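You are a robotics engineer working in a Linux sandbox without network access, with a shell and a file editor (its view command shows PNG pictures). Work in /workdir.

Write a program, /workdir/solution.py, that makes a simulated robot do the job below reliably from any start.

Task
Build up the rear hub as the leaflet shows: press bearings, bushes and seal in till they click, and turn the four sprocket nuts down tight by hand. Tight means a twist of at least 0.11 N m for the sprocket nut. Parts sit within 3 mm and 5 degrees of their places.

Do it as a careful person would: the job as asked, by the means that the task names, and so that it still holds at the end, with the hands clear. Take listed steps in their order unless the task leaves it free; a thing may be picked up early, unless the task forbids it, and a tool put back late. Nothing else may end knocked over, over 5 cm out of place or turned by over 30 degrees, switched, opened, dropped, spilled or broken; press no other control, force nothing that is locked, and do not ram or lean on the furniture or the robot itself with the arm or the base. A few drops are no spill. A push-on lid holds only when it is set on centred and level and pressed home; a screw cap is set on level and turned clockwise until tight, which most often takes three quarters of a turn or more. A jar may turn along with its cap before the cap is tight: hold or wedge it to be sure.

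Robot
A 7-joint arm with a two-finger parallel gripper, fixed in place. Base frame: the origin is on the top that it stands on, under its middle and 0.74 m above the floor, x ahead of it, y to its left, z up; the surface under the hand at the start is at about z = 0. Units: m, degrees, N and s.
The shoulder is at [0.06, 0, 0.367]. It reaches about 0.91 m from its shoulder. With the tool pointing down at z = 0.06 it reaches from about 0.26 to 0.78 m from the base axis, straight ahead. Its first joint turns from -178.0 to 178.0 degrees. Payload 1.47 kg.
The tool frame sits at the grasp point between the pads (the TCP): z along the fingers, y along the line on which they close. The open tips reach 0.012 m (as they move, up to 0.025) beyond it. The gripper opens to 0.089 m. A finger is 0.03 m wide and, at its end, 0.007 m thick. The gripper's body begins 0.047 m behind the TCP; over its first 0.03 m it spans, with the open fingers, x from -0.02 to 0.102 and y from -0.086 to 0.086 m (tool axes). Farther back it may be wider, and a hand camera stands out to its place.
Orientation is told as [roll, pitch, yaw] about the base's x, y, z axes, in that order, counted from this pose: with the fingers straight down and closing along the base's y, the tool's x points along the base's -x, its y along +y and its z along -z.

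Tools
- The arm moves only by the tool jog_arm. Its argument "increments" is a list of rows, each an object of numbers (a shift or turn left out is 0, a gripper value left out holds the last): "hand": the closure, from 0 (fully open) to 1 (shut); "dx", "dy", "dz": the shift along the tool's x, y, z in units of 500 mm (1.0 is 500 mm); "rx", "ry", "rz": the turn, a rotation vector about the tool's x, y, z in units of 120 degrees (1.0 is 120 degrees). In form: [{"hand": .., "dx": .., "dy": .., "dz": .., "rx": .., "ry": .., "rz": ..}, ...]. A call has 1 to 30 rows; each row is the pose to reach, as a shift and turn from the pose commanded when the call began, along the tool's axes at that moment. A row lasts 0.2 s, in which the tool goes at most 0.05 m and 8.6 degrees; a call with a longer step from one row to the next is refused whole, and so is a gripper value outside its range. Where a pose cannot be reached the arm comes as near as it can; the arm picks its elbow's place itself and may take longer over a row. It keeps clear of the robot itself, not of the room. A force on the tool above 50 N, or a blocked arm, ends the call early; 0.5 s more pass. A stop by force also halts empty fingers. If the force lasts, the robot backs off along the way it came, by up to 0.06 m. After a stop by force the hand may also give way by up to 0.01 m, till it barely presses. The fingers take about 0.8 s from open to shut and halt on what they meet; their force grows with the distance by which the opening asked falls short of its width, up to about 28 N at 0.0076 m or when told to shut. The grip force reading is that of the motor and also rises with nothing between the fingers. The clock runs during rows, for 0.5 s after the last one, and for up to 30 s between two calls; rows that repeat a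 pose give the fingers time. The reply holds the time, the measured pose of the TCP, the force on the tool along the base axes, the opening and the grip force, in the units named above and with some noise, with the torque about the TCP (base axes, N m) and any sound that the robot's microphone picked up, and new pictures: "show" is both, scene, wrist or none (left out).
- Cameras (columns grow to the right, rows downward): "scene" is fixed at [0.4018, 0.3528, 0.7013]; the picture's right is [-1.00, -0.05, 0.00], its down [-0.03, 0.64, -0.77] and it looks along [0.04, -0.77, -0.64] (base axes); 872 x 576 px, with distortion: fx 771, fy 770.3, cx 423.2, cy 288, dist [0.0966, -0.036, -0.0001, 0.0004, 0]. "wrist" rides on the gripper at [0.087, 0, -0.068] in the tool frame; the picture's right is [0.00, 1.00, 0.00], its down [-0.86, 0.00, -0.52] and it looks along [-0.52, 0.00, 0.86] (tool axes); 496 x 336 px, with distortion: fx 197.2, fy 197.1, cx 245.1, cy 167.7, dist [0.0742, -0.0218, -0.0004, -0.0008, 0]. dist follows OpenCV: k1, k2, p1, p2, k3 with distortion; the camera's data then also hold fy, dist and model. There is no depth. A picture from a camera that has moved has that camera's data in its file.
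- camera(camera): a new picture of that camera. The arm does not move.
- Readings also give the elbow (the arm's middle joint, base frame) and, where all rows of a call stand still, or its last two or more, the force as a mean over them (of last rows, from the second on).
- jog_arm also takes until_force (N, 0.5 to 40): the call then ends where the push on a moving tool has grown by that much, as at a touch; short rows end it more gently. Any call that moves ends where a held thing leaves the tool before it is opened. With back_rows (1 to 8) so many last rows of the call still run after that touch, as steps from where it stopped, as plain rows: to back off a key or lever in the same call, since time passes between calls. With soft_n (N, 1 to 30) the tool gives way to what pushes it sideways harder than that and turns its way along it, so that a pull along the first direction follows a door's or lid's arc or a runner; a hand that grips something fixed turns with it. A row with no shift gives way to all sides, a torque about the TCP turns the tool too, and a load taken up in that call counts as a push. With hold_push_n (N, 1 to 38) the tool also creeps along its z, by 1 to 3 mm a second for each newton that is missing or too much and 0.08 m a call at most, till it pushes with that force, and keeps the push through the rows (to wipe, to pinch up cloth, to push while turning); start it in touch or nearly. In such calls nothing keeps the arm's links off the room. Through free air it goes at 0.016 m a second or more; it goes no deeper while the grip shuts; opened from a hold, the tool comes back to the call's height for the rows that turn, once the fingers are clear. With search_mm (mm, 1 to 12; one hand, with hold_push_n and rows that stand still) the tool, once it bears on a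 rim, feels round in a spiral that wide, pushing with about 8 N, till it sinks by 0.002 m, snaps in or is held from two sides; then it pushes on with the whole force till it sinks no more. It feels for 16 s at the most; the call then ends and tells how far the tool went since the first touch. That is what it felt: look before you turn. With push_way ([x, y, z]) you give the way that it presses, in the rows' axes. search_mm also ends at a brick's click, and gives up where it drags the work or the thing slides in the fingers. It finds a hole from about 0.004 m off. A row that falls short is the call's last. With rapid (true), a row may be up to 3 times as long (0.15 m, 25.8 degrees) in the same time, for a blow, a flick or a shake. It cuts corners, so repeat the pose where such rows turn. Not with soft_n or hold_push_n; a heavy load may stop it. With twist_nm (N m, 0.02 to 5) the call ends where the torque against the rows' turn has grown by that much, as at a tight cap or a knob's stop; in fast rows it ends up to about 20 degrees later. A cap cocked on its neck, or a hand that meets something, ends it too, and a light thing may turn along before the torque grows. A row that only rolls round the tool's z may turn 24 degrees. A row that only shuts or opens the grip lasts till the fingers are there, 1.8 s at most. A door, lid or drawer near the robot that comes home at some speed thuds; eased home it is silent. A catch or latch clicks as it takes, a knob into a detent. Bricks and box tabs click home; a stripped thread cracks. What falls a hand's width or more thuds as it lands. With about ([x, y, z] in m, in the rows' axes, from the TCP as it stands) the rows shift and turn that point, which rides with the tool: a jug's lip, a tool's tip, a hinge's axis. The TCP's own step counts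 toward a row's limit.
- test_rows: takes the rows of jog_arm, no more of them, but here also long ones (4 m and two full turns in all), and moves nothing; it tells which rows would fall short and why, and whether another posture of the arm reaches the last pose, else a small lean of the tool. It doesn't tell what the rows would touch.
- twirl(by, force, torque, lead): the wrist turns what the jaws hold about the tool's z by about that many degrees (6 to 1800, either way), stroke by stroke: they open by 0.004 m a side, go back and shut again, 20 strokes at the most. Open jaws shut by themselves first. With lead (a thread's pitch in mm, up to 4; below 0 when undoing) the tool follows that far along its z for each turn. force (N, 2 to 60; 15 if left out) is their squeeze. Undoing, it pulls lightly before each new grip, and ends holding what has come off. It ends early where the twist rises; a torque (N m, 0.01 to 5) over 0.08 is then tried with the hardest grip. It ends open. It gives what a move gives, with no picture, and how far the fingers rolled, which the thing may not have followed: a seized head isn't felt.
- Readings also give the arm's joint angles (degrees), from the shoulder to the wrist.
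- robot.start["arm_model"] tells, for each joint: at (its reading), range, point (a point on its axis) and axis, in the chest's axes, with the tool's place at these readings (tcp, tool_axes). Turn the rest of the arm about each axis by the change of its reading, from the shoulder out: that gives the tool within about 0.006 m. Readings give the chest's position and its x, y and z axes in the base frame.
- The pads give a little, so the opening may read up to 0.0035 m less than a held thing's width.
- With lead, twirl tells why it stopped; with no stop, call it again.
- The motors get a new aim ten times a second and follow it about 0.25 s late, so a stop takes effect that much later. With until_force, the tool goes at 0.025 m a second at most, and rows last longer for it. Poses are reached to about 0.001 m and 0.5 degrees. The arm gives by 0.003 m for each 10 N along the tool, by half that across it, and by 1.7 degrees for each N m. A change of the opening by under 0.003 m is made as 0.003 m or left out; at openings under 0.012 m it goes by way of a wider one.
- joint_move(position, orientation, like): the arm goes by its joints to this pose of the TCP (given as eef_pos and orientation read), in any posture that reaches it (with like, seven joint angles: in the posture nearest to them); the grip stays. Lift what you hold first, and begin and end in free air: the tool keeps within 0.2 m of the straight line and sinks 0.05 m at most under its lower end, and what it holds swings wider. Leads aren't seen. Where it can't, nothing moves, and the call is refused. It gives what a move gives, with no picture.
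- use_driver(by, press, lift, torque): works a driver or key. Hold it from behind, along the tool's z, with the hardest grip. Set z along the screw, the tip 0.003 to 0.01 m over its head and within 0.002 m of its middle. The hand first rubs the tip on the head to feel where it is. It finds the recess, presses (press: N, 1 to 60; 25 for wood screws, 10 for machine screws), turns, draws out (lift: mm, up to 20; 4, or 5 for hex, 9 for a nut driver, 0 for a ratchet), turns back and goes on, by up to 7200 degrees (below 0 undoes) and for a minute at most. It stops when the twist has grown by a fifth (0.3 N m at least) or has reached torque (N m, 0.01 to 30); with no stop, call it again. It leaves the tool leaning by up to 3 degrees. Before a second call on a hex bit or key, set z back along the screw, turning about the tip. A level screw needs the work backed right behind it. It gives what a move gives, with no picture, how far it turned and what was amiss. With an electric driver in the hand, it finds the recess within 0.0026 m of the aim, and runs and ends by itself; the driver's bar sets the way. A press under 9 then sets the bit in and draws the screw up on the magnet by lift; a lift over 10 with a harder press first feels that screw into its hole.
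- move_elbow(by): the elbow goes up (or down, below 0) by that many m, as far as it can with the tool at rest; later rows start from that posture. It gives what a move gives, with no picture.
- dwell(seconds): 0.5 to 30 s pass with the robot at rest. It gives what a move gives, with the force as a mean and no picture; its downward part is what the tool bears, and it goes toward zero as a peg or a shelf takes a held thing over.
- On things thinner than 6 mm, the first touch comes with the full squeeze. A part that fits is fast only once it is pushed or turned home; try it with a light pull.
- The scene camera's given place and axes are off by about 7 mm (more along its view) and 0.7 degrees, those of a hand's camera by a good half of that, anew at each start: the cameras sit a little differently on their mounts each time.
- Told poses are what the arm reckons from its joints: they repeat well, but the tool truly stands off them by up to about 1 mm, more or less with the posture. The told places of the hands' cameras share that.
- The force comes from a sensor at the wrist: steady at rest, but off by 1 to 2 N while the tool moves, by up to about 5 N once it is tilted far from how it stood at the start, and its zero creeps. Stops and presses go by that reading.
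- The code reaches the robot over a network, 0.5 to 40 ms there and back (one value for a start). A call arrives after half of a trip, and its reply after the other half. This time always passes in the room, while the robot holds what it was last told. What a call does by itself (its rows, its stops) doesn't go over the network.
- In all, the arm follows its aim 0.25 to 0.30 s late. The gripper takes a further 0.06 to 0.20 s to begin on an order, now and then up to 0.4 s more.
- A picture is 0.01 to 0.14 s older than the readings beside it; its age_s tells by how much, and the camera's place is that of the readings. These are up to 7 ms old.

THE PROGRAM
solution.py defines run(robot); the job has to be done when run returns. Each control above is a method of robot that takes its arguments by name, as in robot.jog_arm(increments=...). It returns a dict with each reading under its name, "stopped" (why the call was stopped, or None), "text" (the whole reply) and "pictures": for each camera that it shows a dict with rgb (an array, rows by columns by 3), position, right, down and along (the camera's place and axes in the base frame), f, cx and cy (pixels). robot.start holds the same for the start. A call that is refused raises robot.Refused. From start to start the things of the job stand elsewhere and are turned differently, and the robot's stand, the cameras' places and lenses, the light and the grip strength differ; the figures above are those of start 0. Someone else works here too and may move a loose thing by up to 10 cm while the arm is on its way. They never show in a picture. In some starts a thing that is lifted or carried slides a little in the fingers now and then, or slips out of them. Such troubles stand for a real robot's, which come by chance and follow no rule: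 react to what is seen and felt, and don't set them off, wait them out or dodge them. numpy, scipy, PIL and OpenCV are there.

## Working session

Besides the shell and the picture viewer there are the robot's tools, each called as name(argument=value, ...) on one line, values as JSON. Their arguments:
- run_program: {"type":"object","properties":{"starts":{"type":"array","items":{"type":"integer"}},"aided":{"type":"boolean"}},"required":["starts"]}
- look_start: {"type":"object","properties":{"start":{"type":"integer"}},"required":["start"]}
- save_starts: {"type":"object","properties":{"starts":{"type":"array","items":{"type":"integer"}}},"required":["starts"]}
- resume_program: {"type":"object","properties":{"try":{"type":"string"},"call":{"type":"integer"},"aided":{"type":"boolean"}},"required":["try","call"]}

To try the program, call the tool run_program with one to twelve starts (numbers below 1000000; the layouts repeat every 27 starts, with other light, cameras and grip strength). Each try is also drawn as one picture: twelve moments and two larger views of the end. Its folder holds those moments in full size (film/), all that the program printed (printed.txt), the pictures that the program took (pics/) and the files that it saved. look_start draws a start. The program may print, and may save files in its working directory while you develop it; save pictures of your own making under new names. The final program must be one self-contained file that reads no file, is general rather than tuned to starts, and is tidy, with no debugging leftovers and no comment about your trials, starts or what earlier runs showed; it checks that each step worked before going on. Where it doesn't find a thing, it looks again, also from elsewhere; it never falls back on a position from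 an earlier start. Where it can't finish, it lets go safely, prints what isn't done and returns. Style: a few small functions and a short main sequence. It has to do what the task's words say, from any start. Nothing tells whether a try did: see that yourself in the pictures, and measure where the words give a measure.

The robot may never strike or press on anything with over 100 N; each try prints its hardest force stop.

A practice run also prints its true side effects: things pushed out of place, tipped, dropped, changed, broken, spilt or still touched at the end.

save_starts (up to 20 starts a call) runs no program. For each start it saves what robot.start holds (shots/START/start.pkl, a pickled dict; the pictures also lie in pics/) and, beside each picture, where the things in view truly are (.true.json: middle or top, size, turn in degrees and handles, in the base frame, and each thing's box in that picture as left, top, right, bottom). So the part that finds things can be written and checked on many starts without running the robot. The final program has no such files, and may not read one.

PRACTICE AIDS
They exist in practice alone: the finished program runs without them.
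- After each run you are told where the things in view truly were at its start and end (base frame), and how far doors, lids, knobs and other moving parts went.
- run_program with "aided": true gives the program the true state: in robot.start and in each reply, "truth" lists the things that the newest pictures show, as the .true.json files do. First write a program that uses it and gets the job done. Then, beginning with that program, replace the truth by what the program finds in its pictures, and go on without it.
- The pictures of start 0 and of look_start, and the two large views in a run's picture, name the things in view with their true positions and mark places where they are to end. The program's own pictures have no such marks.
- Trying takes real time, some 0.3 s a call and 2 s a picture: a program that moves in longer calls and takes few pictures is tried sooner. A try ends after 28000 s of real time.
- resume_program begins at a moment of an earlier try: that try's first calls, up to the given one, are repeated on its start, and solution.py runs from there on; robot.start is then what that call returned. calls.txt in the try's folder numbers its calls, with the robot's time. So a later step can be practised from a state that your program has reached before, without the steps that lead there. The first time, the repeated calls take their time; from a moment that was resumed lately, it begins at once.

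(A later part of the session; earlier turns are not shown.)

run_program(starts=[112,113,114,115,116,117,118,119,120,121,122,123], aided=true)

```text
start 112: the program ran to its end; ended at 828 s after 526 calls; force stops 0; side effects: none; picture: runs/037_start112/film.png
truly, at the start (base frame, m): rear hub middle [0.358, -0.279, 0.056], turned -45.0 degrees; dark spacer tube middle [0.286, -0.553, 0.011], turned -46.0 degrees; sprocket carrier middle [0.531, -0.416, 0.043], turned -45.0 degrees; short axle collar middle [0.111, -0.368, 0.014], turned 131.0 degrees; gold chain sprocket middle [0.206, -0.127, 0.035], turned -45.0 degrees; orange wheel bearing middle [0.313, -0.415, 0.024], turned 111.0 degrees; rubber drive bush middle [0.3, -0.478, 0.028], turned 38.0 degrees; rubber drive bush middle [0.349, -0.507, 0.028], turned -45.0 degrees; rubber drive bush middle [0.382, -0.573, 0.028], turned 59.0 degrees; rubber drive bush middle [0.451, -0.658, 0.01], turned 180.0 degrees; blue carrier bearing middle [0.429, -0.491, 0.025], turned -45.0 degrees; brown dust seal middle [0.501, -0.563, 0.022], turned 23.0 degrees; sprocket nut middle [0.049, -0.199, 0.024], turned -45.0 degrees; sprocket nut middle [0.057, -0.269, 0.024], turned 173.0 degrees; sprocket nut middle [0.129, -0.279, 0.024], turned -45.0 degrees; sprocket nut middle [0.175, -0.301, 0.024], turned 12.0 degrees
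truly, at the end (base frame, m): rear hub middle [0.358, -0.279, 0.056], turned -45.0 degrees; sprocket carrier middle [0.358, -0.279, 0.104], turned -45.0 degrees; short axle collar middle [0.358, -0.279, 0.124], turned -104.0 degrees; gold chain sprocket middle [0.358, -0.279, 0.112], turned -45.0 degrees; blue carrier bearing middle [0.358, -0.279, 0.105], turned -36.0 degrees; brown dust seal middle [0.358, -0.279, 0.116], turned 33.0 degrees; sprocket nut middle [0.41, -0.279, 0.13], turned -13.0 degrees; sprocket nut middle [0.358, -0.331, 0.13], turned 166.0 degrees; sprocket nut middle [0.306, -0.279, 0.13], turned -13.0 degrees; sprocket nut middle [0.358, -0.227, 0.13], turned 46.0 degrees; hub parts board middle [0.323, -0.314, 0.016], turned -45.0 degrees; hub leaflet middle [0.506, -0.044, 0.133], turned -39.0 degrees
Trying again: the fingers missed the drive bush
Trying again: the part slipped in the fingers
Trying again: the part slipped in the fingers
Trying again: the part slipped in the fingers
The hub is built.

start 113: the program ran to its end; ended at 649 s after 406 calls; force stops 0; side effects: none; picture: runs/037_start113/film.png
truly, at the start (base frame, m): rear hub middle [0.546, 0.102, 0.056], turned -2.0 degrees; dark spacer tube middle [0.479, -0.044, 0.043], turned 175.0 degrees; sprocket carrier middle [0.767, 0.121, 0.043], turned -2.0 degrees; short axle collar middle [0.59, -0.044, 0.03], turned 126.0 degrees; gold chain sprocket middle [0.331, 0.108, 0.035], turned -2.0 degrees; orange wheel bearing middle [0.668, -0.002, 0.024], turned -2.0 degrees; rubber drive bush middle [0.636, -0.069, 0.028], turned -2.0 degrees; rubber drive bush middle [0.712, -0.096, 0.028], turned 147.0 degrees; rubber drive bush middle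 [0.756, -0.072, 0.028], turned -2.0 degrees; rubber drive bush middle [0.884, -0.106, 0.012], turned -90.0 degrees; blue carrier bearing middle [0.743, -0.004, 0.025], turned -2.0 degrees; brown dust seal middle [0.872, 0.04, 0.017], turned -95.0 degrees; sprocket nut middle [0.289, -0.092, 0.024], turned -170.0 degrees; sprocket nut middle [0.338, -0.042, 0.024], turned 12.0 degrees; sprocket nut middle [0.364, -0.089, 0.024], turned -113.0 degrees; sprocket nut middle [0.494, -0.104, 0.024], turned -140.0 degrees
truly, at the end (base frame, m): rear hub middle [0.547, 0.102, 0.056], turned -2.0 degrees; sprocket carrier middle [0.546, 0.101, 0.104], turned -1.0 degrees; short axle collar middle [0.547, 0.102, 0.124], turned 143.0 degrees; gold chain sprocket middle [0.547, 0.102, 0.112], turned -91.0 degrees; blue carrier bearing middle [0.546, 0.101, 0.105], turned 13.0 degrees; brown dust seal middle [0.546, 0.101, 0.116], turned 8.0 degrees; sprocket nut middle [0.582, 0.064, 0.13], turned -138.0 degrees; sprocket nut middle [0.509, 0.066, 0.13], turned 41.0 degrees; sprocket nut middle [0.511, 0.139, 0.13], turned -79.0 degrees; sprocket nut middle [0.584, 0.137, 0.13], turned -115.0 degrees; hub parts board middle [0.545, 0.052, 0.016], turned -2.0 degrees; hub leaflet middle [0.601, 0.376, 0.133], turned 3.0 degrees
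The hub is built.

start 114: the program ran to its end; ended at 722 s after 426 calls; force stops 0; side effects: none; picture: runs/037_start114/film.png
truly, at the start (base frame, m): rear hub middle [0.464, -0.243, 0.056], turned -45.0 degrees; dark spacer tube middle [0.278, -0.286, 0.043], turned 124.0 degrees; sprocket carrier middle [0.637, -0.381, 0.043], turned -45.0 degrees; short axle collar middle [0.383, -0.509, 0.014], turned 140.0 degrees; gold chain sprocket middle [0.312, -0.091, 0.035], turned -45.0 degrees; orange wheel bearing middle [0.482, -0.402, 0.024], turned -45.0 degrees; rubber drive bush middle [0.374, -0.395, 0.028], turned 172.0 degrees; rubber drive bush middle [0.455, -0.472, 0.028], turned -45.0 degrees; rubber drive bush middle [0.463, -0.532, 0.028], turned 87.0 degrees; rubber drive bush middle [0.559, -0.622, 0.014], turned 33.0 degrees; blue carrier bearing middle [0.535, -0.455, 0.025], turned -45.0 degrees; brown dust seal middle [0.653, -0.525, 0.015], turned 165.0 degrees; sprocket nut middle [0.155, -0.163, 0.024], turned -45.0 degrees; sprocket nut middle [0.182, -0.246, 0.024], turned -180.0 degrees; sprocket nut middle [0.202, -0.294, 0.006], turned 51.0 degrees; sprocket nut middle [0.26, -0.354, 0.006], turned -100.0 degrees
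truly, at the end (base frame, m): rear hub middle [0.464, -0.243, 0.056], turned -45.0 degrees; sprocket carrier middle [0.464, -0.244, 0.104], turned -45.0 degrees; short axle collar middle [0.464, -0.244, 0.124], turned -31.0 degrees; gold chain sprocket middle [0.464, -0.244, 0.112], turned -135.0 degrees; blue carrier bearing middle [0.464, -0.244, 0.105], turned -31.0 degrees; brown dust seal middle [0.464, -0.244, 0.116], turned -141.0 degrees; sprocket nut middle [0.516, -0.243, 0.13], turned -2.0 degrees; sprocket nut middle [0.464, -0.296, 0.13], turned -147.0 degrees; sprocket nut middle [0.412, -0.244, 0.13], turned 161.0 degrees; sprocket nut middle [0.463, -0.192, 0.13], turned -2.0 degrees; hub parts board middle [0.429, -0.279, 0.016], turned -45.0 degrees; hub leaflet middle [0.612, -0.022, 0.133], turned -53.0 degrees
The hub is built.

start 115: the program ran to its end; ended at 618 s after 377 calls; force stops 0; side effects: none; picture: runs/037_start115/film.png
truly, at the start (base frame, m): rear hub middle [0.412, -0.351, 0.056], turned -53.0 degrees; dark spacer tube middle [0.083, -0.366, 0.043], turned 156.0 degrees; sprocket carrier middle [0.531, -0.487, 0.043], turned -45.0 degrees; short axle collar middle [0.126, -0.331, 0.03], turned 83.0 degrees; gold chain sprocket middle [0.206, -0.197, 0.035], turned -45.0 degrees; orange wheel bearing middle [0.375, -0.508, 0.024], turned -45.0 degrees; rubber drive bush middle [0.277, -0.53, 0.028], turned -4.0 degrees; rubber drive bush middle [0.341, -0.607, 0.028], turned -66.0 degrees; rubber drive bush middle [0.391, -0.62, 0.028], turned -45.0 degrees; rubber drive bush middle [0.411, -0.698, 0.028], turned 127.0 degrees; blue carrier bearing middle [0.429, -0.561, 0.025], turned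 -45.0 degrees; brown dust seal middle [0.484, -0.617, 0.022], turned -45.0 degrees; sprocket nut middle [0.049, -0.269, 0.024], turned -45.0 degrees; sprocket nut middle [0.089, -0.31, 0.024], turned -45.0 degrees; sprocket nut middle [0.1, -0.408, 0.006], turned -82.0 degrees; sprocket nut middle [0.19, -0.467, 0.024], turned 68.0 degrees
truly, at the end (base frame, m): rear hub middle [0.412, -0.351, 0.056], turned -53.0 degrees; sprocket carrier middle [0.412, -0.351, 0.104], turned -53.0 degrees; short axle collar middle [0.412, -0.35, 0.124], turned 118.0 degrees; gold chain sprocket middle [0.413, -0.35, 0.112], turned 37.0 degrees; blue carrier bearing middle [0.412, -0.351, 0.105], turned -33.0 degrees; brown dust seal middle [0.412, -0.351, 0.116], turned -36.0 degrees; sprocket nut middle [0.463, -0.358, 0.13], turned -1.0 degrees; sprocket nut middle [0.404, -0.402, 0.13], turned -35.0 degrees; sprocket nut middle [0.36, -0.343, 0.13], turned -16.0 degrees; sprocket nut middle [0.419, -0.299, 0.13], turned 105.0 degrees; hub parts board middle [0.323, -0.385, 0.016], turned -45.0 degrees; hub leaflet middle [0.573, -0.197, 0.133], turned -48.0 degrees
The hub is built.

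start 116: the program ran to its end; ended at 933 s after 569 calls; force stops 0; side effects: none; picture: runs/037_start116/film.png
truly, at the start (base frame, m): rear hub middle [0.479, -0.222, 0.056], turned -46.0 degrees; dark spacer tube middle [0.476, -0.454, 0.043], turned 53.0 degrees; sprocket carrier middle [0.651, -0.361, 0.043], turned -46.0 degrees; short axle collar middle [0.345, -0.344, 0.03], turned -19.0 degrees; gold chain sprocket middle [0.329, -0.068, 0.035], turned -46.0 degrees; orange wheel bearing middle [0.468, -0.371, 0.024], turned 43.0 degrees; rubber drive bush middle [0.4, -0.394, 0.028], turned 92.0 degrees; rubber drive bush middle [0.391, -0.506, 0.012], turned -92.0 degrees; rubber drive bush middle [0.448, -0.549, 0.01], turned -82.0 degrees; rubber drive bush middle [0.591, -0.614, 0.01], turned 68.0 degrees; blue carrier bearing middle [0.547, -0.434, 0.025], turned -46.0 degrees; brown dust seal middle [0.613, -0.483, 0.022], turned 70.0 degrees; sprocket nut middle [0.163, -0.186, 0.024], turned -55.0 degrees; sprocket nut middle [0.211, -0.179, 0.024], turned -46.0 degrees; sprocket nut middle [0.213, -0.237, 0.024], turned 78.0 degrees; sprocket nut middle [0.285, -0.309, 0.024], turned -170.0 degrees
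truly, at the end (base frame, m): rear hub middle [0.479, -0.222, 0.056], turned -46.0 degrees; sprocket carrier middle [0.479, -0.222, 0.104], turned -46.0 degrees; short axle collar middle [0.48, -0.223, 0.124], turned -57.0 degrees; gold chain sprocket middle [0.479, -0.223, 0.112], turned -136.0 degrees; blue carrier bearing middle [0.479, -0.222, 0.105], turned -30.0 degrees; brown dust seal middle [0.479, -0.222, 0.116], turned 76.0 degrees; sprocket nut middle [0.531, -0.223, 0.13], turned -19.0 degrees; sprocket nut middle [0.479, -0.274, 0.13], turned -23.0 degrees; sprocket nut middle [0.427, -0.222, 0.13], turned 123.0 degrees; sprocket nut middle [0.48, -0.17, 0.13], turned -117.0 degrees; hub parts board middle [0.443, -0.257, 0.016], turned -46.0 degrees; hub leaflet middle [0.671, -0.082, 0.133], turned -46.0 degrees
Trying again: the part slipped in the fingers
Trying again: the part slipped in the fingers
Trying again: the part slipped in the fingers
Trying again: the fingers cannot get at the part
Trying again: the fingers cannot get at the part
The hub is built.

start 117: the program ran to its end; ended at 668 s after 388 calls; force stops 0; side effects: none; picture: runs/037_start117/film.png
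truly, at the start (base frame, m): rear hub middle [0.404, -0.281, 0.056], turned 39.0 degrees; dark spacer tube middle [0.431, -0.454, 0.043], turned -148.0 degrees; sprocket carrier middle [0.566, -0.452, 0.043], turned -45.0 degrees; short axle collar middle [0.294, -0.448, 0.03], turned -45.0 degrees; gold chain sprocket middle [0.241, -0.162, 0.035], turned -45.0 degrees; orange wheel bearing middle [0.354, -0.44, 0.024], turned 41.0 degrees; rubber drive bush middle [0.318, -0.491, 0.028], turned -15.0 degrees; rubber drive bush middle [0.391, -0.52, 0.028], turned -92.0 degrees; rubber drive bush middle [0.405, -0.617, 0.028], turned -129.0 degrees; rubber drive bush middle [0.438, -0.638, 0.028], turned -49.0 degrees; blue carrier bearing middle [0.464, -0.526, 0.025], turned -45.0 degrees; brown dust seal middle [0.519, -0.581, 0.022], turned -45.0 degrees; sprocket nut middle [0.084, -0.234, 0.024], turned -45.0 degrees; sprocket nut middle [0.125, -0.303, 0.024], turned 109.0 degrees; sprocket nut middle [0.121, -0.356, 0.006], turned 140.0 degrees; sprocket nut middle [0.19, -0.374, 0.024], turned 1.0 degrees
truly, at the end (base frame, m): rear hub middle [0.404, -0.281, 0.056], turned 39.0 degrees; sprocket carrier middle [0.404, -0.281, 0.104], turned -50.0 degrees; short axle collar middle [0.404, -0.28, 0.124], turned -20.0 degrees; gold chain sprocket middle [0.404, -0.281, 0.112], turned -140.0 degrees; blue carrier bearing middle [0.404, -0.281, 0.105], turned -33.0 degrees; brown dust seal middle [0.404, -0.281, 0.116], turned -34.0 degrees; sprocket nut middle [0.456, -0.286, 0.13], turned -9.0 degrees; sprocket nut middle [0.399, -0.333, 0.13], turned 148.0 degrees; sprocket nut middle [0.352, -0.276, 0.13], turned -129.0 degrees; sprocket nut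 middle [0.409, -0.229, 0.13], turned 34.0 degrees; hub parts board middle [0.358, -0.349, 0.016], turned -45.0 degrees; hub leaflet middle [0.585, -0.133, 0.133], turned -48.0 degrees
The hub is built.

start 118: the program ran to its end; ended at 751 s after 441 calls; force stops 0; side effects: none; picture: runs/037_start118/film.png
truly, at the start (base frame, m): rear hub middle [0.407, -0.208, 0.056], turned 63.0 degrees; dark spacer tube middle [0.359, -0.359, 0.043], turned -122.0 degrees; sprocket carrier middle [0.564, -0.383, 0.043], turned -45.0 degrees; short axle collar middle [0.429, -0.518, 0.03], turned 54.0 degrees; gold chain sprocket middle [0.238, -0.094, 0.035], turned -45.0 degrees; orange wheel bearing middle [0.408, -0.405, 0.024], turned -45.0 degrees; rubber drive bush middle [0.338, -0.395, 0.028], turned -125.0 degrees; rubber drive bush middle [0.36, -0.545, 0.012], turned -44.0 degrees; rubber drive bush middle [0.402, -0.551, 0.028], turned -136.0 degrees; rubber drive bush middle [0.534, -0.599, 0.01], turned -145.0 degrees; blue carrier bearing middle [0.461, -0.458, 0.025], turned -45.0 degrees; brown dust seal middle [0.516, -0.513, 0.022], turned -45.0 degrees; sprocket nut middle [0.076, -0.21, 0.024], turned -76.0 degrees; sprocket nut middle [0.14, -0.205, 0.024], turned 145.0 degrees; sprocket nut middle [0.191, -0.251, 0.024], turned -160.0 degrees; sprocket nut middle [0.202, -0.397, 0.006], turned 178.0 degrees
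truly, at the end (base frame, m): rear hub middle [0.407, -0.208, 0.056], turned 63.0 degrees; sprocket carrier middle [0.407, -0.209, 0.104], turned -27.0 degrees; short axle collar middle [0.407, -0.209, 0.124], turned 76.0 degrees; gold chain sprocket middle [0.407, -0.209, 0.112], turned -117.0 degrees; blue carrier bearing middle [0.407, -0.209, 0.105], turned -28.0 degrees; brown dust seal middle [0.407, -0.209, 0.116], turned -29.0 degrees; sprocket nut middle [0.357, -0.225, 0.13], turned -1.0 degrees; sprocket nut middle [0.391, -0.159, 0.13], turned 179.0 degrees; sprocket nut middle [0.456, -0.192, 0.13], turned -122.0 degrees; sprocket nut middle [0.423, -0.258, 0.13], turned 150.0 degrees; hub parts board middle [0.355, -0.281, 0.016], turned -45.0 degrees; hub leaflet middle [0.564, -0.049, 0.133], turned -44.0 degrees
Trying again: the part slipped in the fingers
The hub is built.

start 119: the program ran to its end; ended at 482 s after 260 calls; force stops 0; side effects: none; picture: runs/037_start119/film.png
truly, at the start (base frame, m): rear hub middle [0.303, 0.386, 0.056], turned 49.0 degrees; dark spacer tube middle [0.482, 0.276, 0.043], turned -161.0 degrees; sprocket carrier middle [0.427, 0.569, 0.043], turned 49.0 degrees; short axle collar middle [0.422, 0.153, 0.014], turned -133.0 degrees; gold chain sprocket middle [0.162, 0.223, 0.035], turned 49.0 degrees; orange wheel bearing middle [0.46, 0.415, 0.024], turned 49.0 degrees; rubber drive bush middle [0.452, 0.348, 0.028], turned 171.0 degrees; rubber drive bush middle [0.569, 0.388, 0.028], turned -46.0 degrees; rubber drive bush middle [0.57, 0.439, 0.028], turned 49.0 degrees; rubber drive bush middle [0.696, 0.522, 0.01], turned 36.0 degrees; blue carrier bearing middle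 [0.509, 0.472, 0.025], turned 49.0 degrees; brown dust seal middle [0.581, 0.578, 0.017], turned 3.0 degrees; sprocket nut middle [0.31, 0.063, 0.009], turned -133.0 degrees; sprocket nut middle [0.298, 0.131, 0.024], turned -101.0 degrees; sprocket nut middle [0.367, 0.145, 0.024], turned 156.0 degrees; sprocket nut middle [0.48, 0.218, 0.006], turned -48.0 degrees
truly, at the end (base frame, m): rear hub middle [0.303, 0.386, 0.056], turned 49.0 degrees; sprocket carrier middle [0.427, 0.569, 0.043], turned 49.0 degrees; short axle collar middle [0.422, 0.153, 0.014], turned -133.0 degrees; gold chain sprocket middle [0.162, 0.223, 0.035], turned 49.0 degrees; orange wheel bearing middle [0.303, 0.386, 0.087], turned 59.0 degrees; rubber drive bush middle [0.346, 0.389, 0.085], turned -172.0 degrees; rubber drive bush middle [0.3, 0.429, 0.085], turned -24.0 degrees; rubber drive bush middle [0.26, 0.383, 0.085], turned 64.0 degrees; rubber drive bush middle [0.766, 0.551, 0.01], turned 36.0 degrees; blue carrier bearing middle [0.509, 0.472, 0.025], turned 49.0 degrees; brown dust seal middle [0.582, 0.578, 0.017], turned 4.0 degrees; sprocket nut middle [0.31, 0.063, 0.009], turned -133.0 degrees; sprocket nut middle [0.298, 0.131, 0.024], turned -101.0 degrees; sprocket nut middle [0.367, 0.145, 0.024], turned 156.0 degrees; sprocket nut middle [0.48, 0.218, 0.006], turned -48.0 degrees; hub parts board middle [0.341, 0.353, 0.016], turned 49.0 degrees
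Trying again: the spacer tube is not where it was
Trying again: the drive bush is not where it was
Trying again: the fingers cannot get at the part
Trying again: the fingers cannot get at the part
Trying again: the fingers cannot get at the part
Trying again: the fingers cannot get at the part
Trying again: the fingers cannot get at the part
Trying again: the fingers cannot get at the part
Trying again: the fingers cannot get at the part
Stopped: too many mishaps.
Not done: drive bush, carrier, blue bearing, dust seal, sprocket, sprocket nut, sprocket nut, sprocket nut, sprocket nut, axle collar

start 120: the program ran to its end; ended at 904 s after 514 calls; force stops 0; side effects: none; picture: runs/037_start120/film.png
truly, at the start (base frame, m): rear hub middle [0.522, 0.04, 0.056], turned -96.0 degrees; dark spacer tube middle [0.617, -0.112, 0.043], turned 38.0 degrees; sprocket carrier middle [0.764, 0.034, 0.043], turned 1.0 degrees; short axle collar middle [0.554, -0.223, 0.014], turned 5.0 degrees; gold chain sprocket middle [0.33, -0.001, 0.035], turned 1.0 degrees; orange wheel bearing middle [0.672, -0.093, 0.024], turned 1.0 degrees; rubber drive bush middle [0.605, -0.249, 0.01], turned 147.0 degrees; rubber drive bush middle [0.71, -0.217, 0.01], turned -64.0 degrees; rubber drive bush middle [0.731, -0.163, 0.028], turned -120.0 degrees; rubber drive bush middle [0.843, -0.238, 0.01], turned -51.0 degrees; blue carrier bearing middle [0.747, -0.091, 0.025], turned 1.0 degrees; brown dust seal middle [0.865, -0.077, 0.022], turned -50.0 degrees; sprocket nut middle [0.274, -0.164, 0.024], turned 1.0 degrees; sprocket nut middle [0.343, -0.221, 0.006], turned -97.0 degrees; sprocket nut middle [0.411, -0.191, 0.024], turned -121.0 degrees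; sprocket nut middle [0.504, -0.213, 0.009], turned -178.0 degrees
truly, at the end (base frame, m): rear hub middle [0.52, 0.039, 0.056], turned -95.0 degrees; sprocket carrier middle [0.52, 0.039, 0.104], turned -5.0 degrees; short axle collar middle [0.52, 0.039, 0.124], turned 108.0 degrees; gold chain sprocket middle [0.52, 0.039, 0.112], turned 85.0 degrees; blue carrier bearing middle [0.52, 0.039, 0.105], turned 13.0 degrees; brown dust seal middle [0.52, 0.039, 0.116], turned -39.0 degrees; sprocket nut middle [0.48, 0.005, 0.13], turned 34.0 degrees; sprocket nut middle [0.486, 0.079, 0.13], turned -26.0 degrees; sprocket nut middle [0.56, 0.073, 0.13], turned -86.0 degrees; sprocket nut middle [0.554, -0.001, 0.13], turned 124.0 degrees; hub parts board middle [0.546, -0.046, 0.016], turned 1.0 degrees; hub leaflet middle [0.607, 0.269, 0.133], turned 9.0 degrees
Trying again: the drive bush is not where it was
The hub is built.

start 121: the program ran to its end; ended at 617 s after 394 calls; force stops 0; side effects: none; picture: runs/037_start121/film.png
truly, at the start (base frame, m): rear hub middle [0.388, -0.318, 0.056], turned 51.0 degrees; dark spacer tube middle [0.168, -0.419, 0.043], turned -178.0 degrees; sprocket carrier middle [0.491, -0.452, 0.043], turned -46.0 degrees; short axle collar middle [0.196, -0.47, 0.03], turned 143.0 degrees; gold chain sprocket middle [0.17, -0.157, 0.035], turned -46.0 degrees; orange wheel bearing middle [0.295, -0.478, 0.024], turned 132.0 degrees; rubber drive bush middle [0.242, -0.492, 0.028], turned 41.0 degrees; rubber drive bush middle [0.307, -0.54, 0.028], turned -46.0 degrees; rubber drive bush middle [0.321, -0.581, 0.028], turned -54.0 degrees; rubber drive bush middle [0.405, -0.672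, 0.028], turned 3.0 degrees; blue carrier bearing middle [0.387, -0.525, 0.025], turned -46.0 degrees; brown dust seal middle [0.513, -0.586, 0.015], turned -91.0 degrees; sprocket nut middle [-0.017, -0.276, 0.009], turned 131.0 degrees; sprocket nut middle [0.052, -0.268, 0.024], turned -46.0 degrees; sprocket nut middle [0.091, -0.309, 0.024], turned -46.0 degrees; sprocket nut middle [0.107, -0.374, 0.024], turned 102.0 degrees
truly, at the end (base frame, m): rear hub middle [0.389, -0.318, 0.056], turned 51.0 degrees; sprocket carrier middle [0.389, -0.318, 0.104], turned -40.0 degrees; short axle collar middle [0.389, -0.318, 0.124], turned 173.0 degrees; gold chain sprocket middle [0.389, -0.317, 0.112], turned 50.0 degrees; blue carrier bearing middle [0.389, -0.318, 0.105], turned -32.0 degrees; brown dust seal middle [0.389, -0.318, 0.116], turned -83.0 degrees; sprocket nut middle [0.394, -0.37, 0.13], turned 166.0 degrees; sprocket nut middle [0.337, -0.322, 0.13], turned -14.0 degrees; sprocket nut middle [0.384, -0.266, 0.13], turned -14.0 degrees; sprocket nut middle [0.441, -0.313, 0.13], turned 142.0 degrees; hub parts board middle [0.284, -0.347, 0.016], turned -46.0 degrees; hub leaflet middle [0.563, -0.17, 0.133], turned -43.0 degrees
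The hub is built.

start 122: the program ran to its end; ended at 694 s after 427 calls; force stops 0; side effects: none; picture: runs/037_start122/film.png
truly, at the start (base frame, m): rear hub middle [0.527, 0.051, 0.056], turned 21.0 degrees; dark spacer tube middle [0.394, -0.145, 0.043], turned -34.0 degrees; sprocket carrier middle [0.77, 0.031, 0.043], turned 0.0 degrees; short axle collar middle [0.59, -0.222, 0.014], turned 0.0 degrees; gold chain sprocket middle [0.335, 0.006, 0.035], turned 0.0 degrees; orange wheel bearing middle [0.686, -0.109, 0.024], turned 60.0 degrees; rubber drive bush middle [0.566, -0.142, 0.028], turned 21.0 degrees; rubber drive bush middle [0.676, -0.217, 0.01], turned -126.0 degrees; rubber drive bush middle [0.765, -0.162, 0.028], turned 0.0 degrees; rubber drive bush middle [0.856, -0.156, 0.028], turned -105.0 degrees; blue carrier bearing middle [0.75, -0.094, 0.025], turned 0.0 degrees; brown dust seal middle [0.828, -0.094, 0.022], turned 0.0 degrees; sprocket nut middle [0.275, -0.156, 0.024], turned 0.0 degrees; sprocket nut middle [0.332, -0.156, 0.024], turned 0.0 degrees; sprocket nut middle [0.376, -0.197, 0.024], turned 100.0 degrees; sprocket nut middle [0.507, -0.182, 0.024], turned 144.0 degrees
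truly, at the end (base frame, m): rear hub middle [0.528, 0.051, 0.056], turned 21.0 degrees; sprocket carrier middle [0.528, 0.051, 0.104], turned 21.0 degrees; short axle collar middle [0.528, 0.051, 0.124], turned 82.0 degrees; gold chain sprocket middle [0.527, 0.051, 0.112], turned -69.0 degrees; blue carrier bearing middle [0.528, 0.051, 0.105], turned 14.0 degrees; brown dust seal middle [0.528, 0.051, 0.116], turned 10.0 degrees; sprocket nut middle [0.575, 0.03, 0.13], turned 36.0 degrees; sprocket nut middle [0.507, 0.004, 0.13], turned 36.0 degrees; sprocket nut middle [0.48, 0.072, 0.13], turned 143.0 degrees; sprocket nut middle [0.548, 0.099, 0.13], turned 169.0 degrees; hub parts board middle [0.55, -0.044, 0.016], turned 0.0 degrees; hub leaflet middle [0.583, 0.273, 0.133], turned 0.0 degrees
Trying again: the fingers missed the drive bush
The hub is built.

start 123: the program ran to its end; ended at 670 s after 396 calls; force stops 0; side effects: none; picture: runs/037_start123/film.png
truly, at the start (base frame, m): rear hub middle [0.444, -0.301, 0.056], turned -51.0 degrees; dark spacer tube middle [0.345, -0.563, 0.025], turned -40.0 degrees; sprocket carrier middle [0.574, -0.44, 0.043], turned -45.0 degrees; short axle collar middle [0.107, -0.32, 0.012], turned -48.0 degrees; gold chain sprocket middle [0.251, -0.148, 0.035], turned -45.0 degrees; orange wheel bearing middle [0.385, -0.425, 0.024], turned -156.0 degrees; rubber drive bush middle [0.324, -0.478, 0.028], turned -16.0 degrees; rubber drive bush middle [0.391, -0.529, 0.028], turned -45.0 degrees; rubber drive bush middle [0.416, -0.577, 0.028], turned -138.0 degrees; rubber drive bush middle [0.513, -0.674, 0.01], turned 150.0 degrees; blue carrier bearing middle [0.451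, -0.508, 0.025], turned 105.0 degrees; brown dust seal middle [0.589, -0.606, 0.004], turned -107.0 degrees; sprocket nut middle [0.094, -0.218, 0.024], turned -45.0 degrees; sprocket nut middle [0.134, -0.259, 0.024], turned -45.0 degrees; sprocket nut middle [0.174, -0.3, 0.024], turned -45.0 degrees; sprocket nut middle [0.186, -0.341, 0.024], turned 42.0 degrees
truly, at the end (base frame, m): rear hub middle [0.445, -0.301, 0.056], turned -51.0 degrees; sprocket carrier middle [0.445, -0.301, 0.104], turned -51.0 degrees; short axle collar middle [0.445, -0.301, 0.124], turned 56.0 degrees; gold chain sprocket middle [0.445, -0.301, 0.112], turned -141.0 degrees; blue carrier bearing middle [0.445, -0.301, 0.105], turned 117.0 degrees; brown dust seal middle [0.445, -0.301, 0.116], turned -49.0 degrees; sprocket nut middle [0.497, -0.307, 0.13], turned -8.0 degrees; sprocket nut middle [0.439, -0.353, 0.13], turned -8.0 degrees; sprocket nut middle [0.394, -0.295, 0.13], turned -8.0 degrees; sprocket nut middle [0.451, -0.249, 0.13], turned 72.0 degrees; hub parts board middle [0.367, -0.336, 0.016], turned -45.0 degrees; hub leaflet middle [0.543, -0.103, 0.133], turned -43.0 degrees
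Trying again: the part slipped in the fingers
The hub is built.
```

```bash
cd /workdir; ls; wc -l src/*.py; ls runs | tail -15
```

```text
dev
pics
runs
shots
solution.py
src
start0
tab.py
v
   59 src/00_head.py
   25 src/05_debug.py
   98 src/10_geometry.py
  192 src/20_view.py
  303 src/25_parts.py
   61 src/26_fallen.py
   32 src/28_hand.py
  116 src/30_bench.py
  190 src/35_arm.py
  140 src/40_plan.py
  187 src/45_eyes.py
  473 src/50_skills.py
   53 src/60_main.py
 1929 total
035_start110
035_start111
036_start107
037_start112
037_start113
037_start114
037_start115
037_start116
037_start117
037_start118
037_start119
037_start120
037_start121
037_start122
037_start123
```

```bash
cd /workdir; cat src/60_main.py; cat dev/final.sh; cat dev/lg.sh
```

```text
# ---------------------------------------------------------------- the job

def see_board(robot):
    """The board's frame from the scene camera; the arm draws back if it is in the way. None if it is not found."""
    picture = robot.start['pictures']['scene']
    for _ in range(3):
        board = find_board(View(picture))
        if board:
            return board
        picture = robot.jog_arm(increments=[{'dz': -0.05}, {'dz': -0.1}], show='scene')['pictures']['scene']
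    return None


def persist(step, hand):
    """Runs a step, anew after each mishap."""
    for attempt in range(8):
        try:
            if attempt:
                hand.recover()
            return step()
        except (Lost, hand.arm.robot.Refused) as mishap:
            print('Trying again:', mishap)
            log('AGAIN', mishap)  # DEBUG
    raise Trouble('too many mishaps')


def run(robot):
    robot = Counted(robot)  # DEBUG
    if RESUME: globals()["see_board"] = lambda r: Frame(0, 0, 0)  # DEBUG
    board = see_board(robot)
    if not board:
        return print('The parts board is not in sight. Nothing is done.')
    bench = Bench(board)
    arm = Arm(robot, bench)
    CLOCK[0] = arm  # DEBUG
    eyes = Eyes(arm)
    hand = Hand(arm, eyes)
    fitter = Fitter(hand)
    if RESUME: resumed(fitter)  # DEBUG
    if TRIAL: return TRIAL(fitter)  # DEBUG
    try:
        persist(eyes.get_bearings, hand)
        for step in fitter.steps():
            checkpoint(fitter)  # DEBUG
            persist(step, hand)
            del bench.to_fit[0]
    except Trouble as trouble:
        print(f'Stopped: {trouble}.')
        with suppress(Trouble, robot.Refused):
            hand.let_go()
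    arm.move(arm.pose.shifted(0.05 * Z))
    left = fitter.faults + [kind.name for kind in bench.to_fit]
    print('Not done: ' + ', '.join(left) if left else 'The hub is built.')
#!/bin/bash
# builds the tidy file: dev/final.py (and solution.py when given an argument)
cd /workdir
cat $(ls src/[0-9]*.py | grep -v 05_debug) | grep -v '# DEBUG$' > dev/final.py
python dev/lint.py dev/final.py
if [ $# -gt 0 ]; then cp dev/final.py solution.py; fi
#!/bin/bash
# lg.sh run from to : compact log
awk -v a=${2:-0} -v b=${3:-99999} '$1>=a && $1<=b' /workdir/runs/$1/log.txt | sed -E 's/force: \[[^]]*\] \| //; s/ +/ /g; s/\[ /[/g; s/ \]/]/g; s/it sank and bears again, or is held from two sides/sank/; s/stop [0-9]+: force/F/; s/\| heard:.*//' | cut -c1-${W:-210}
```

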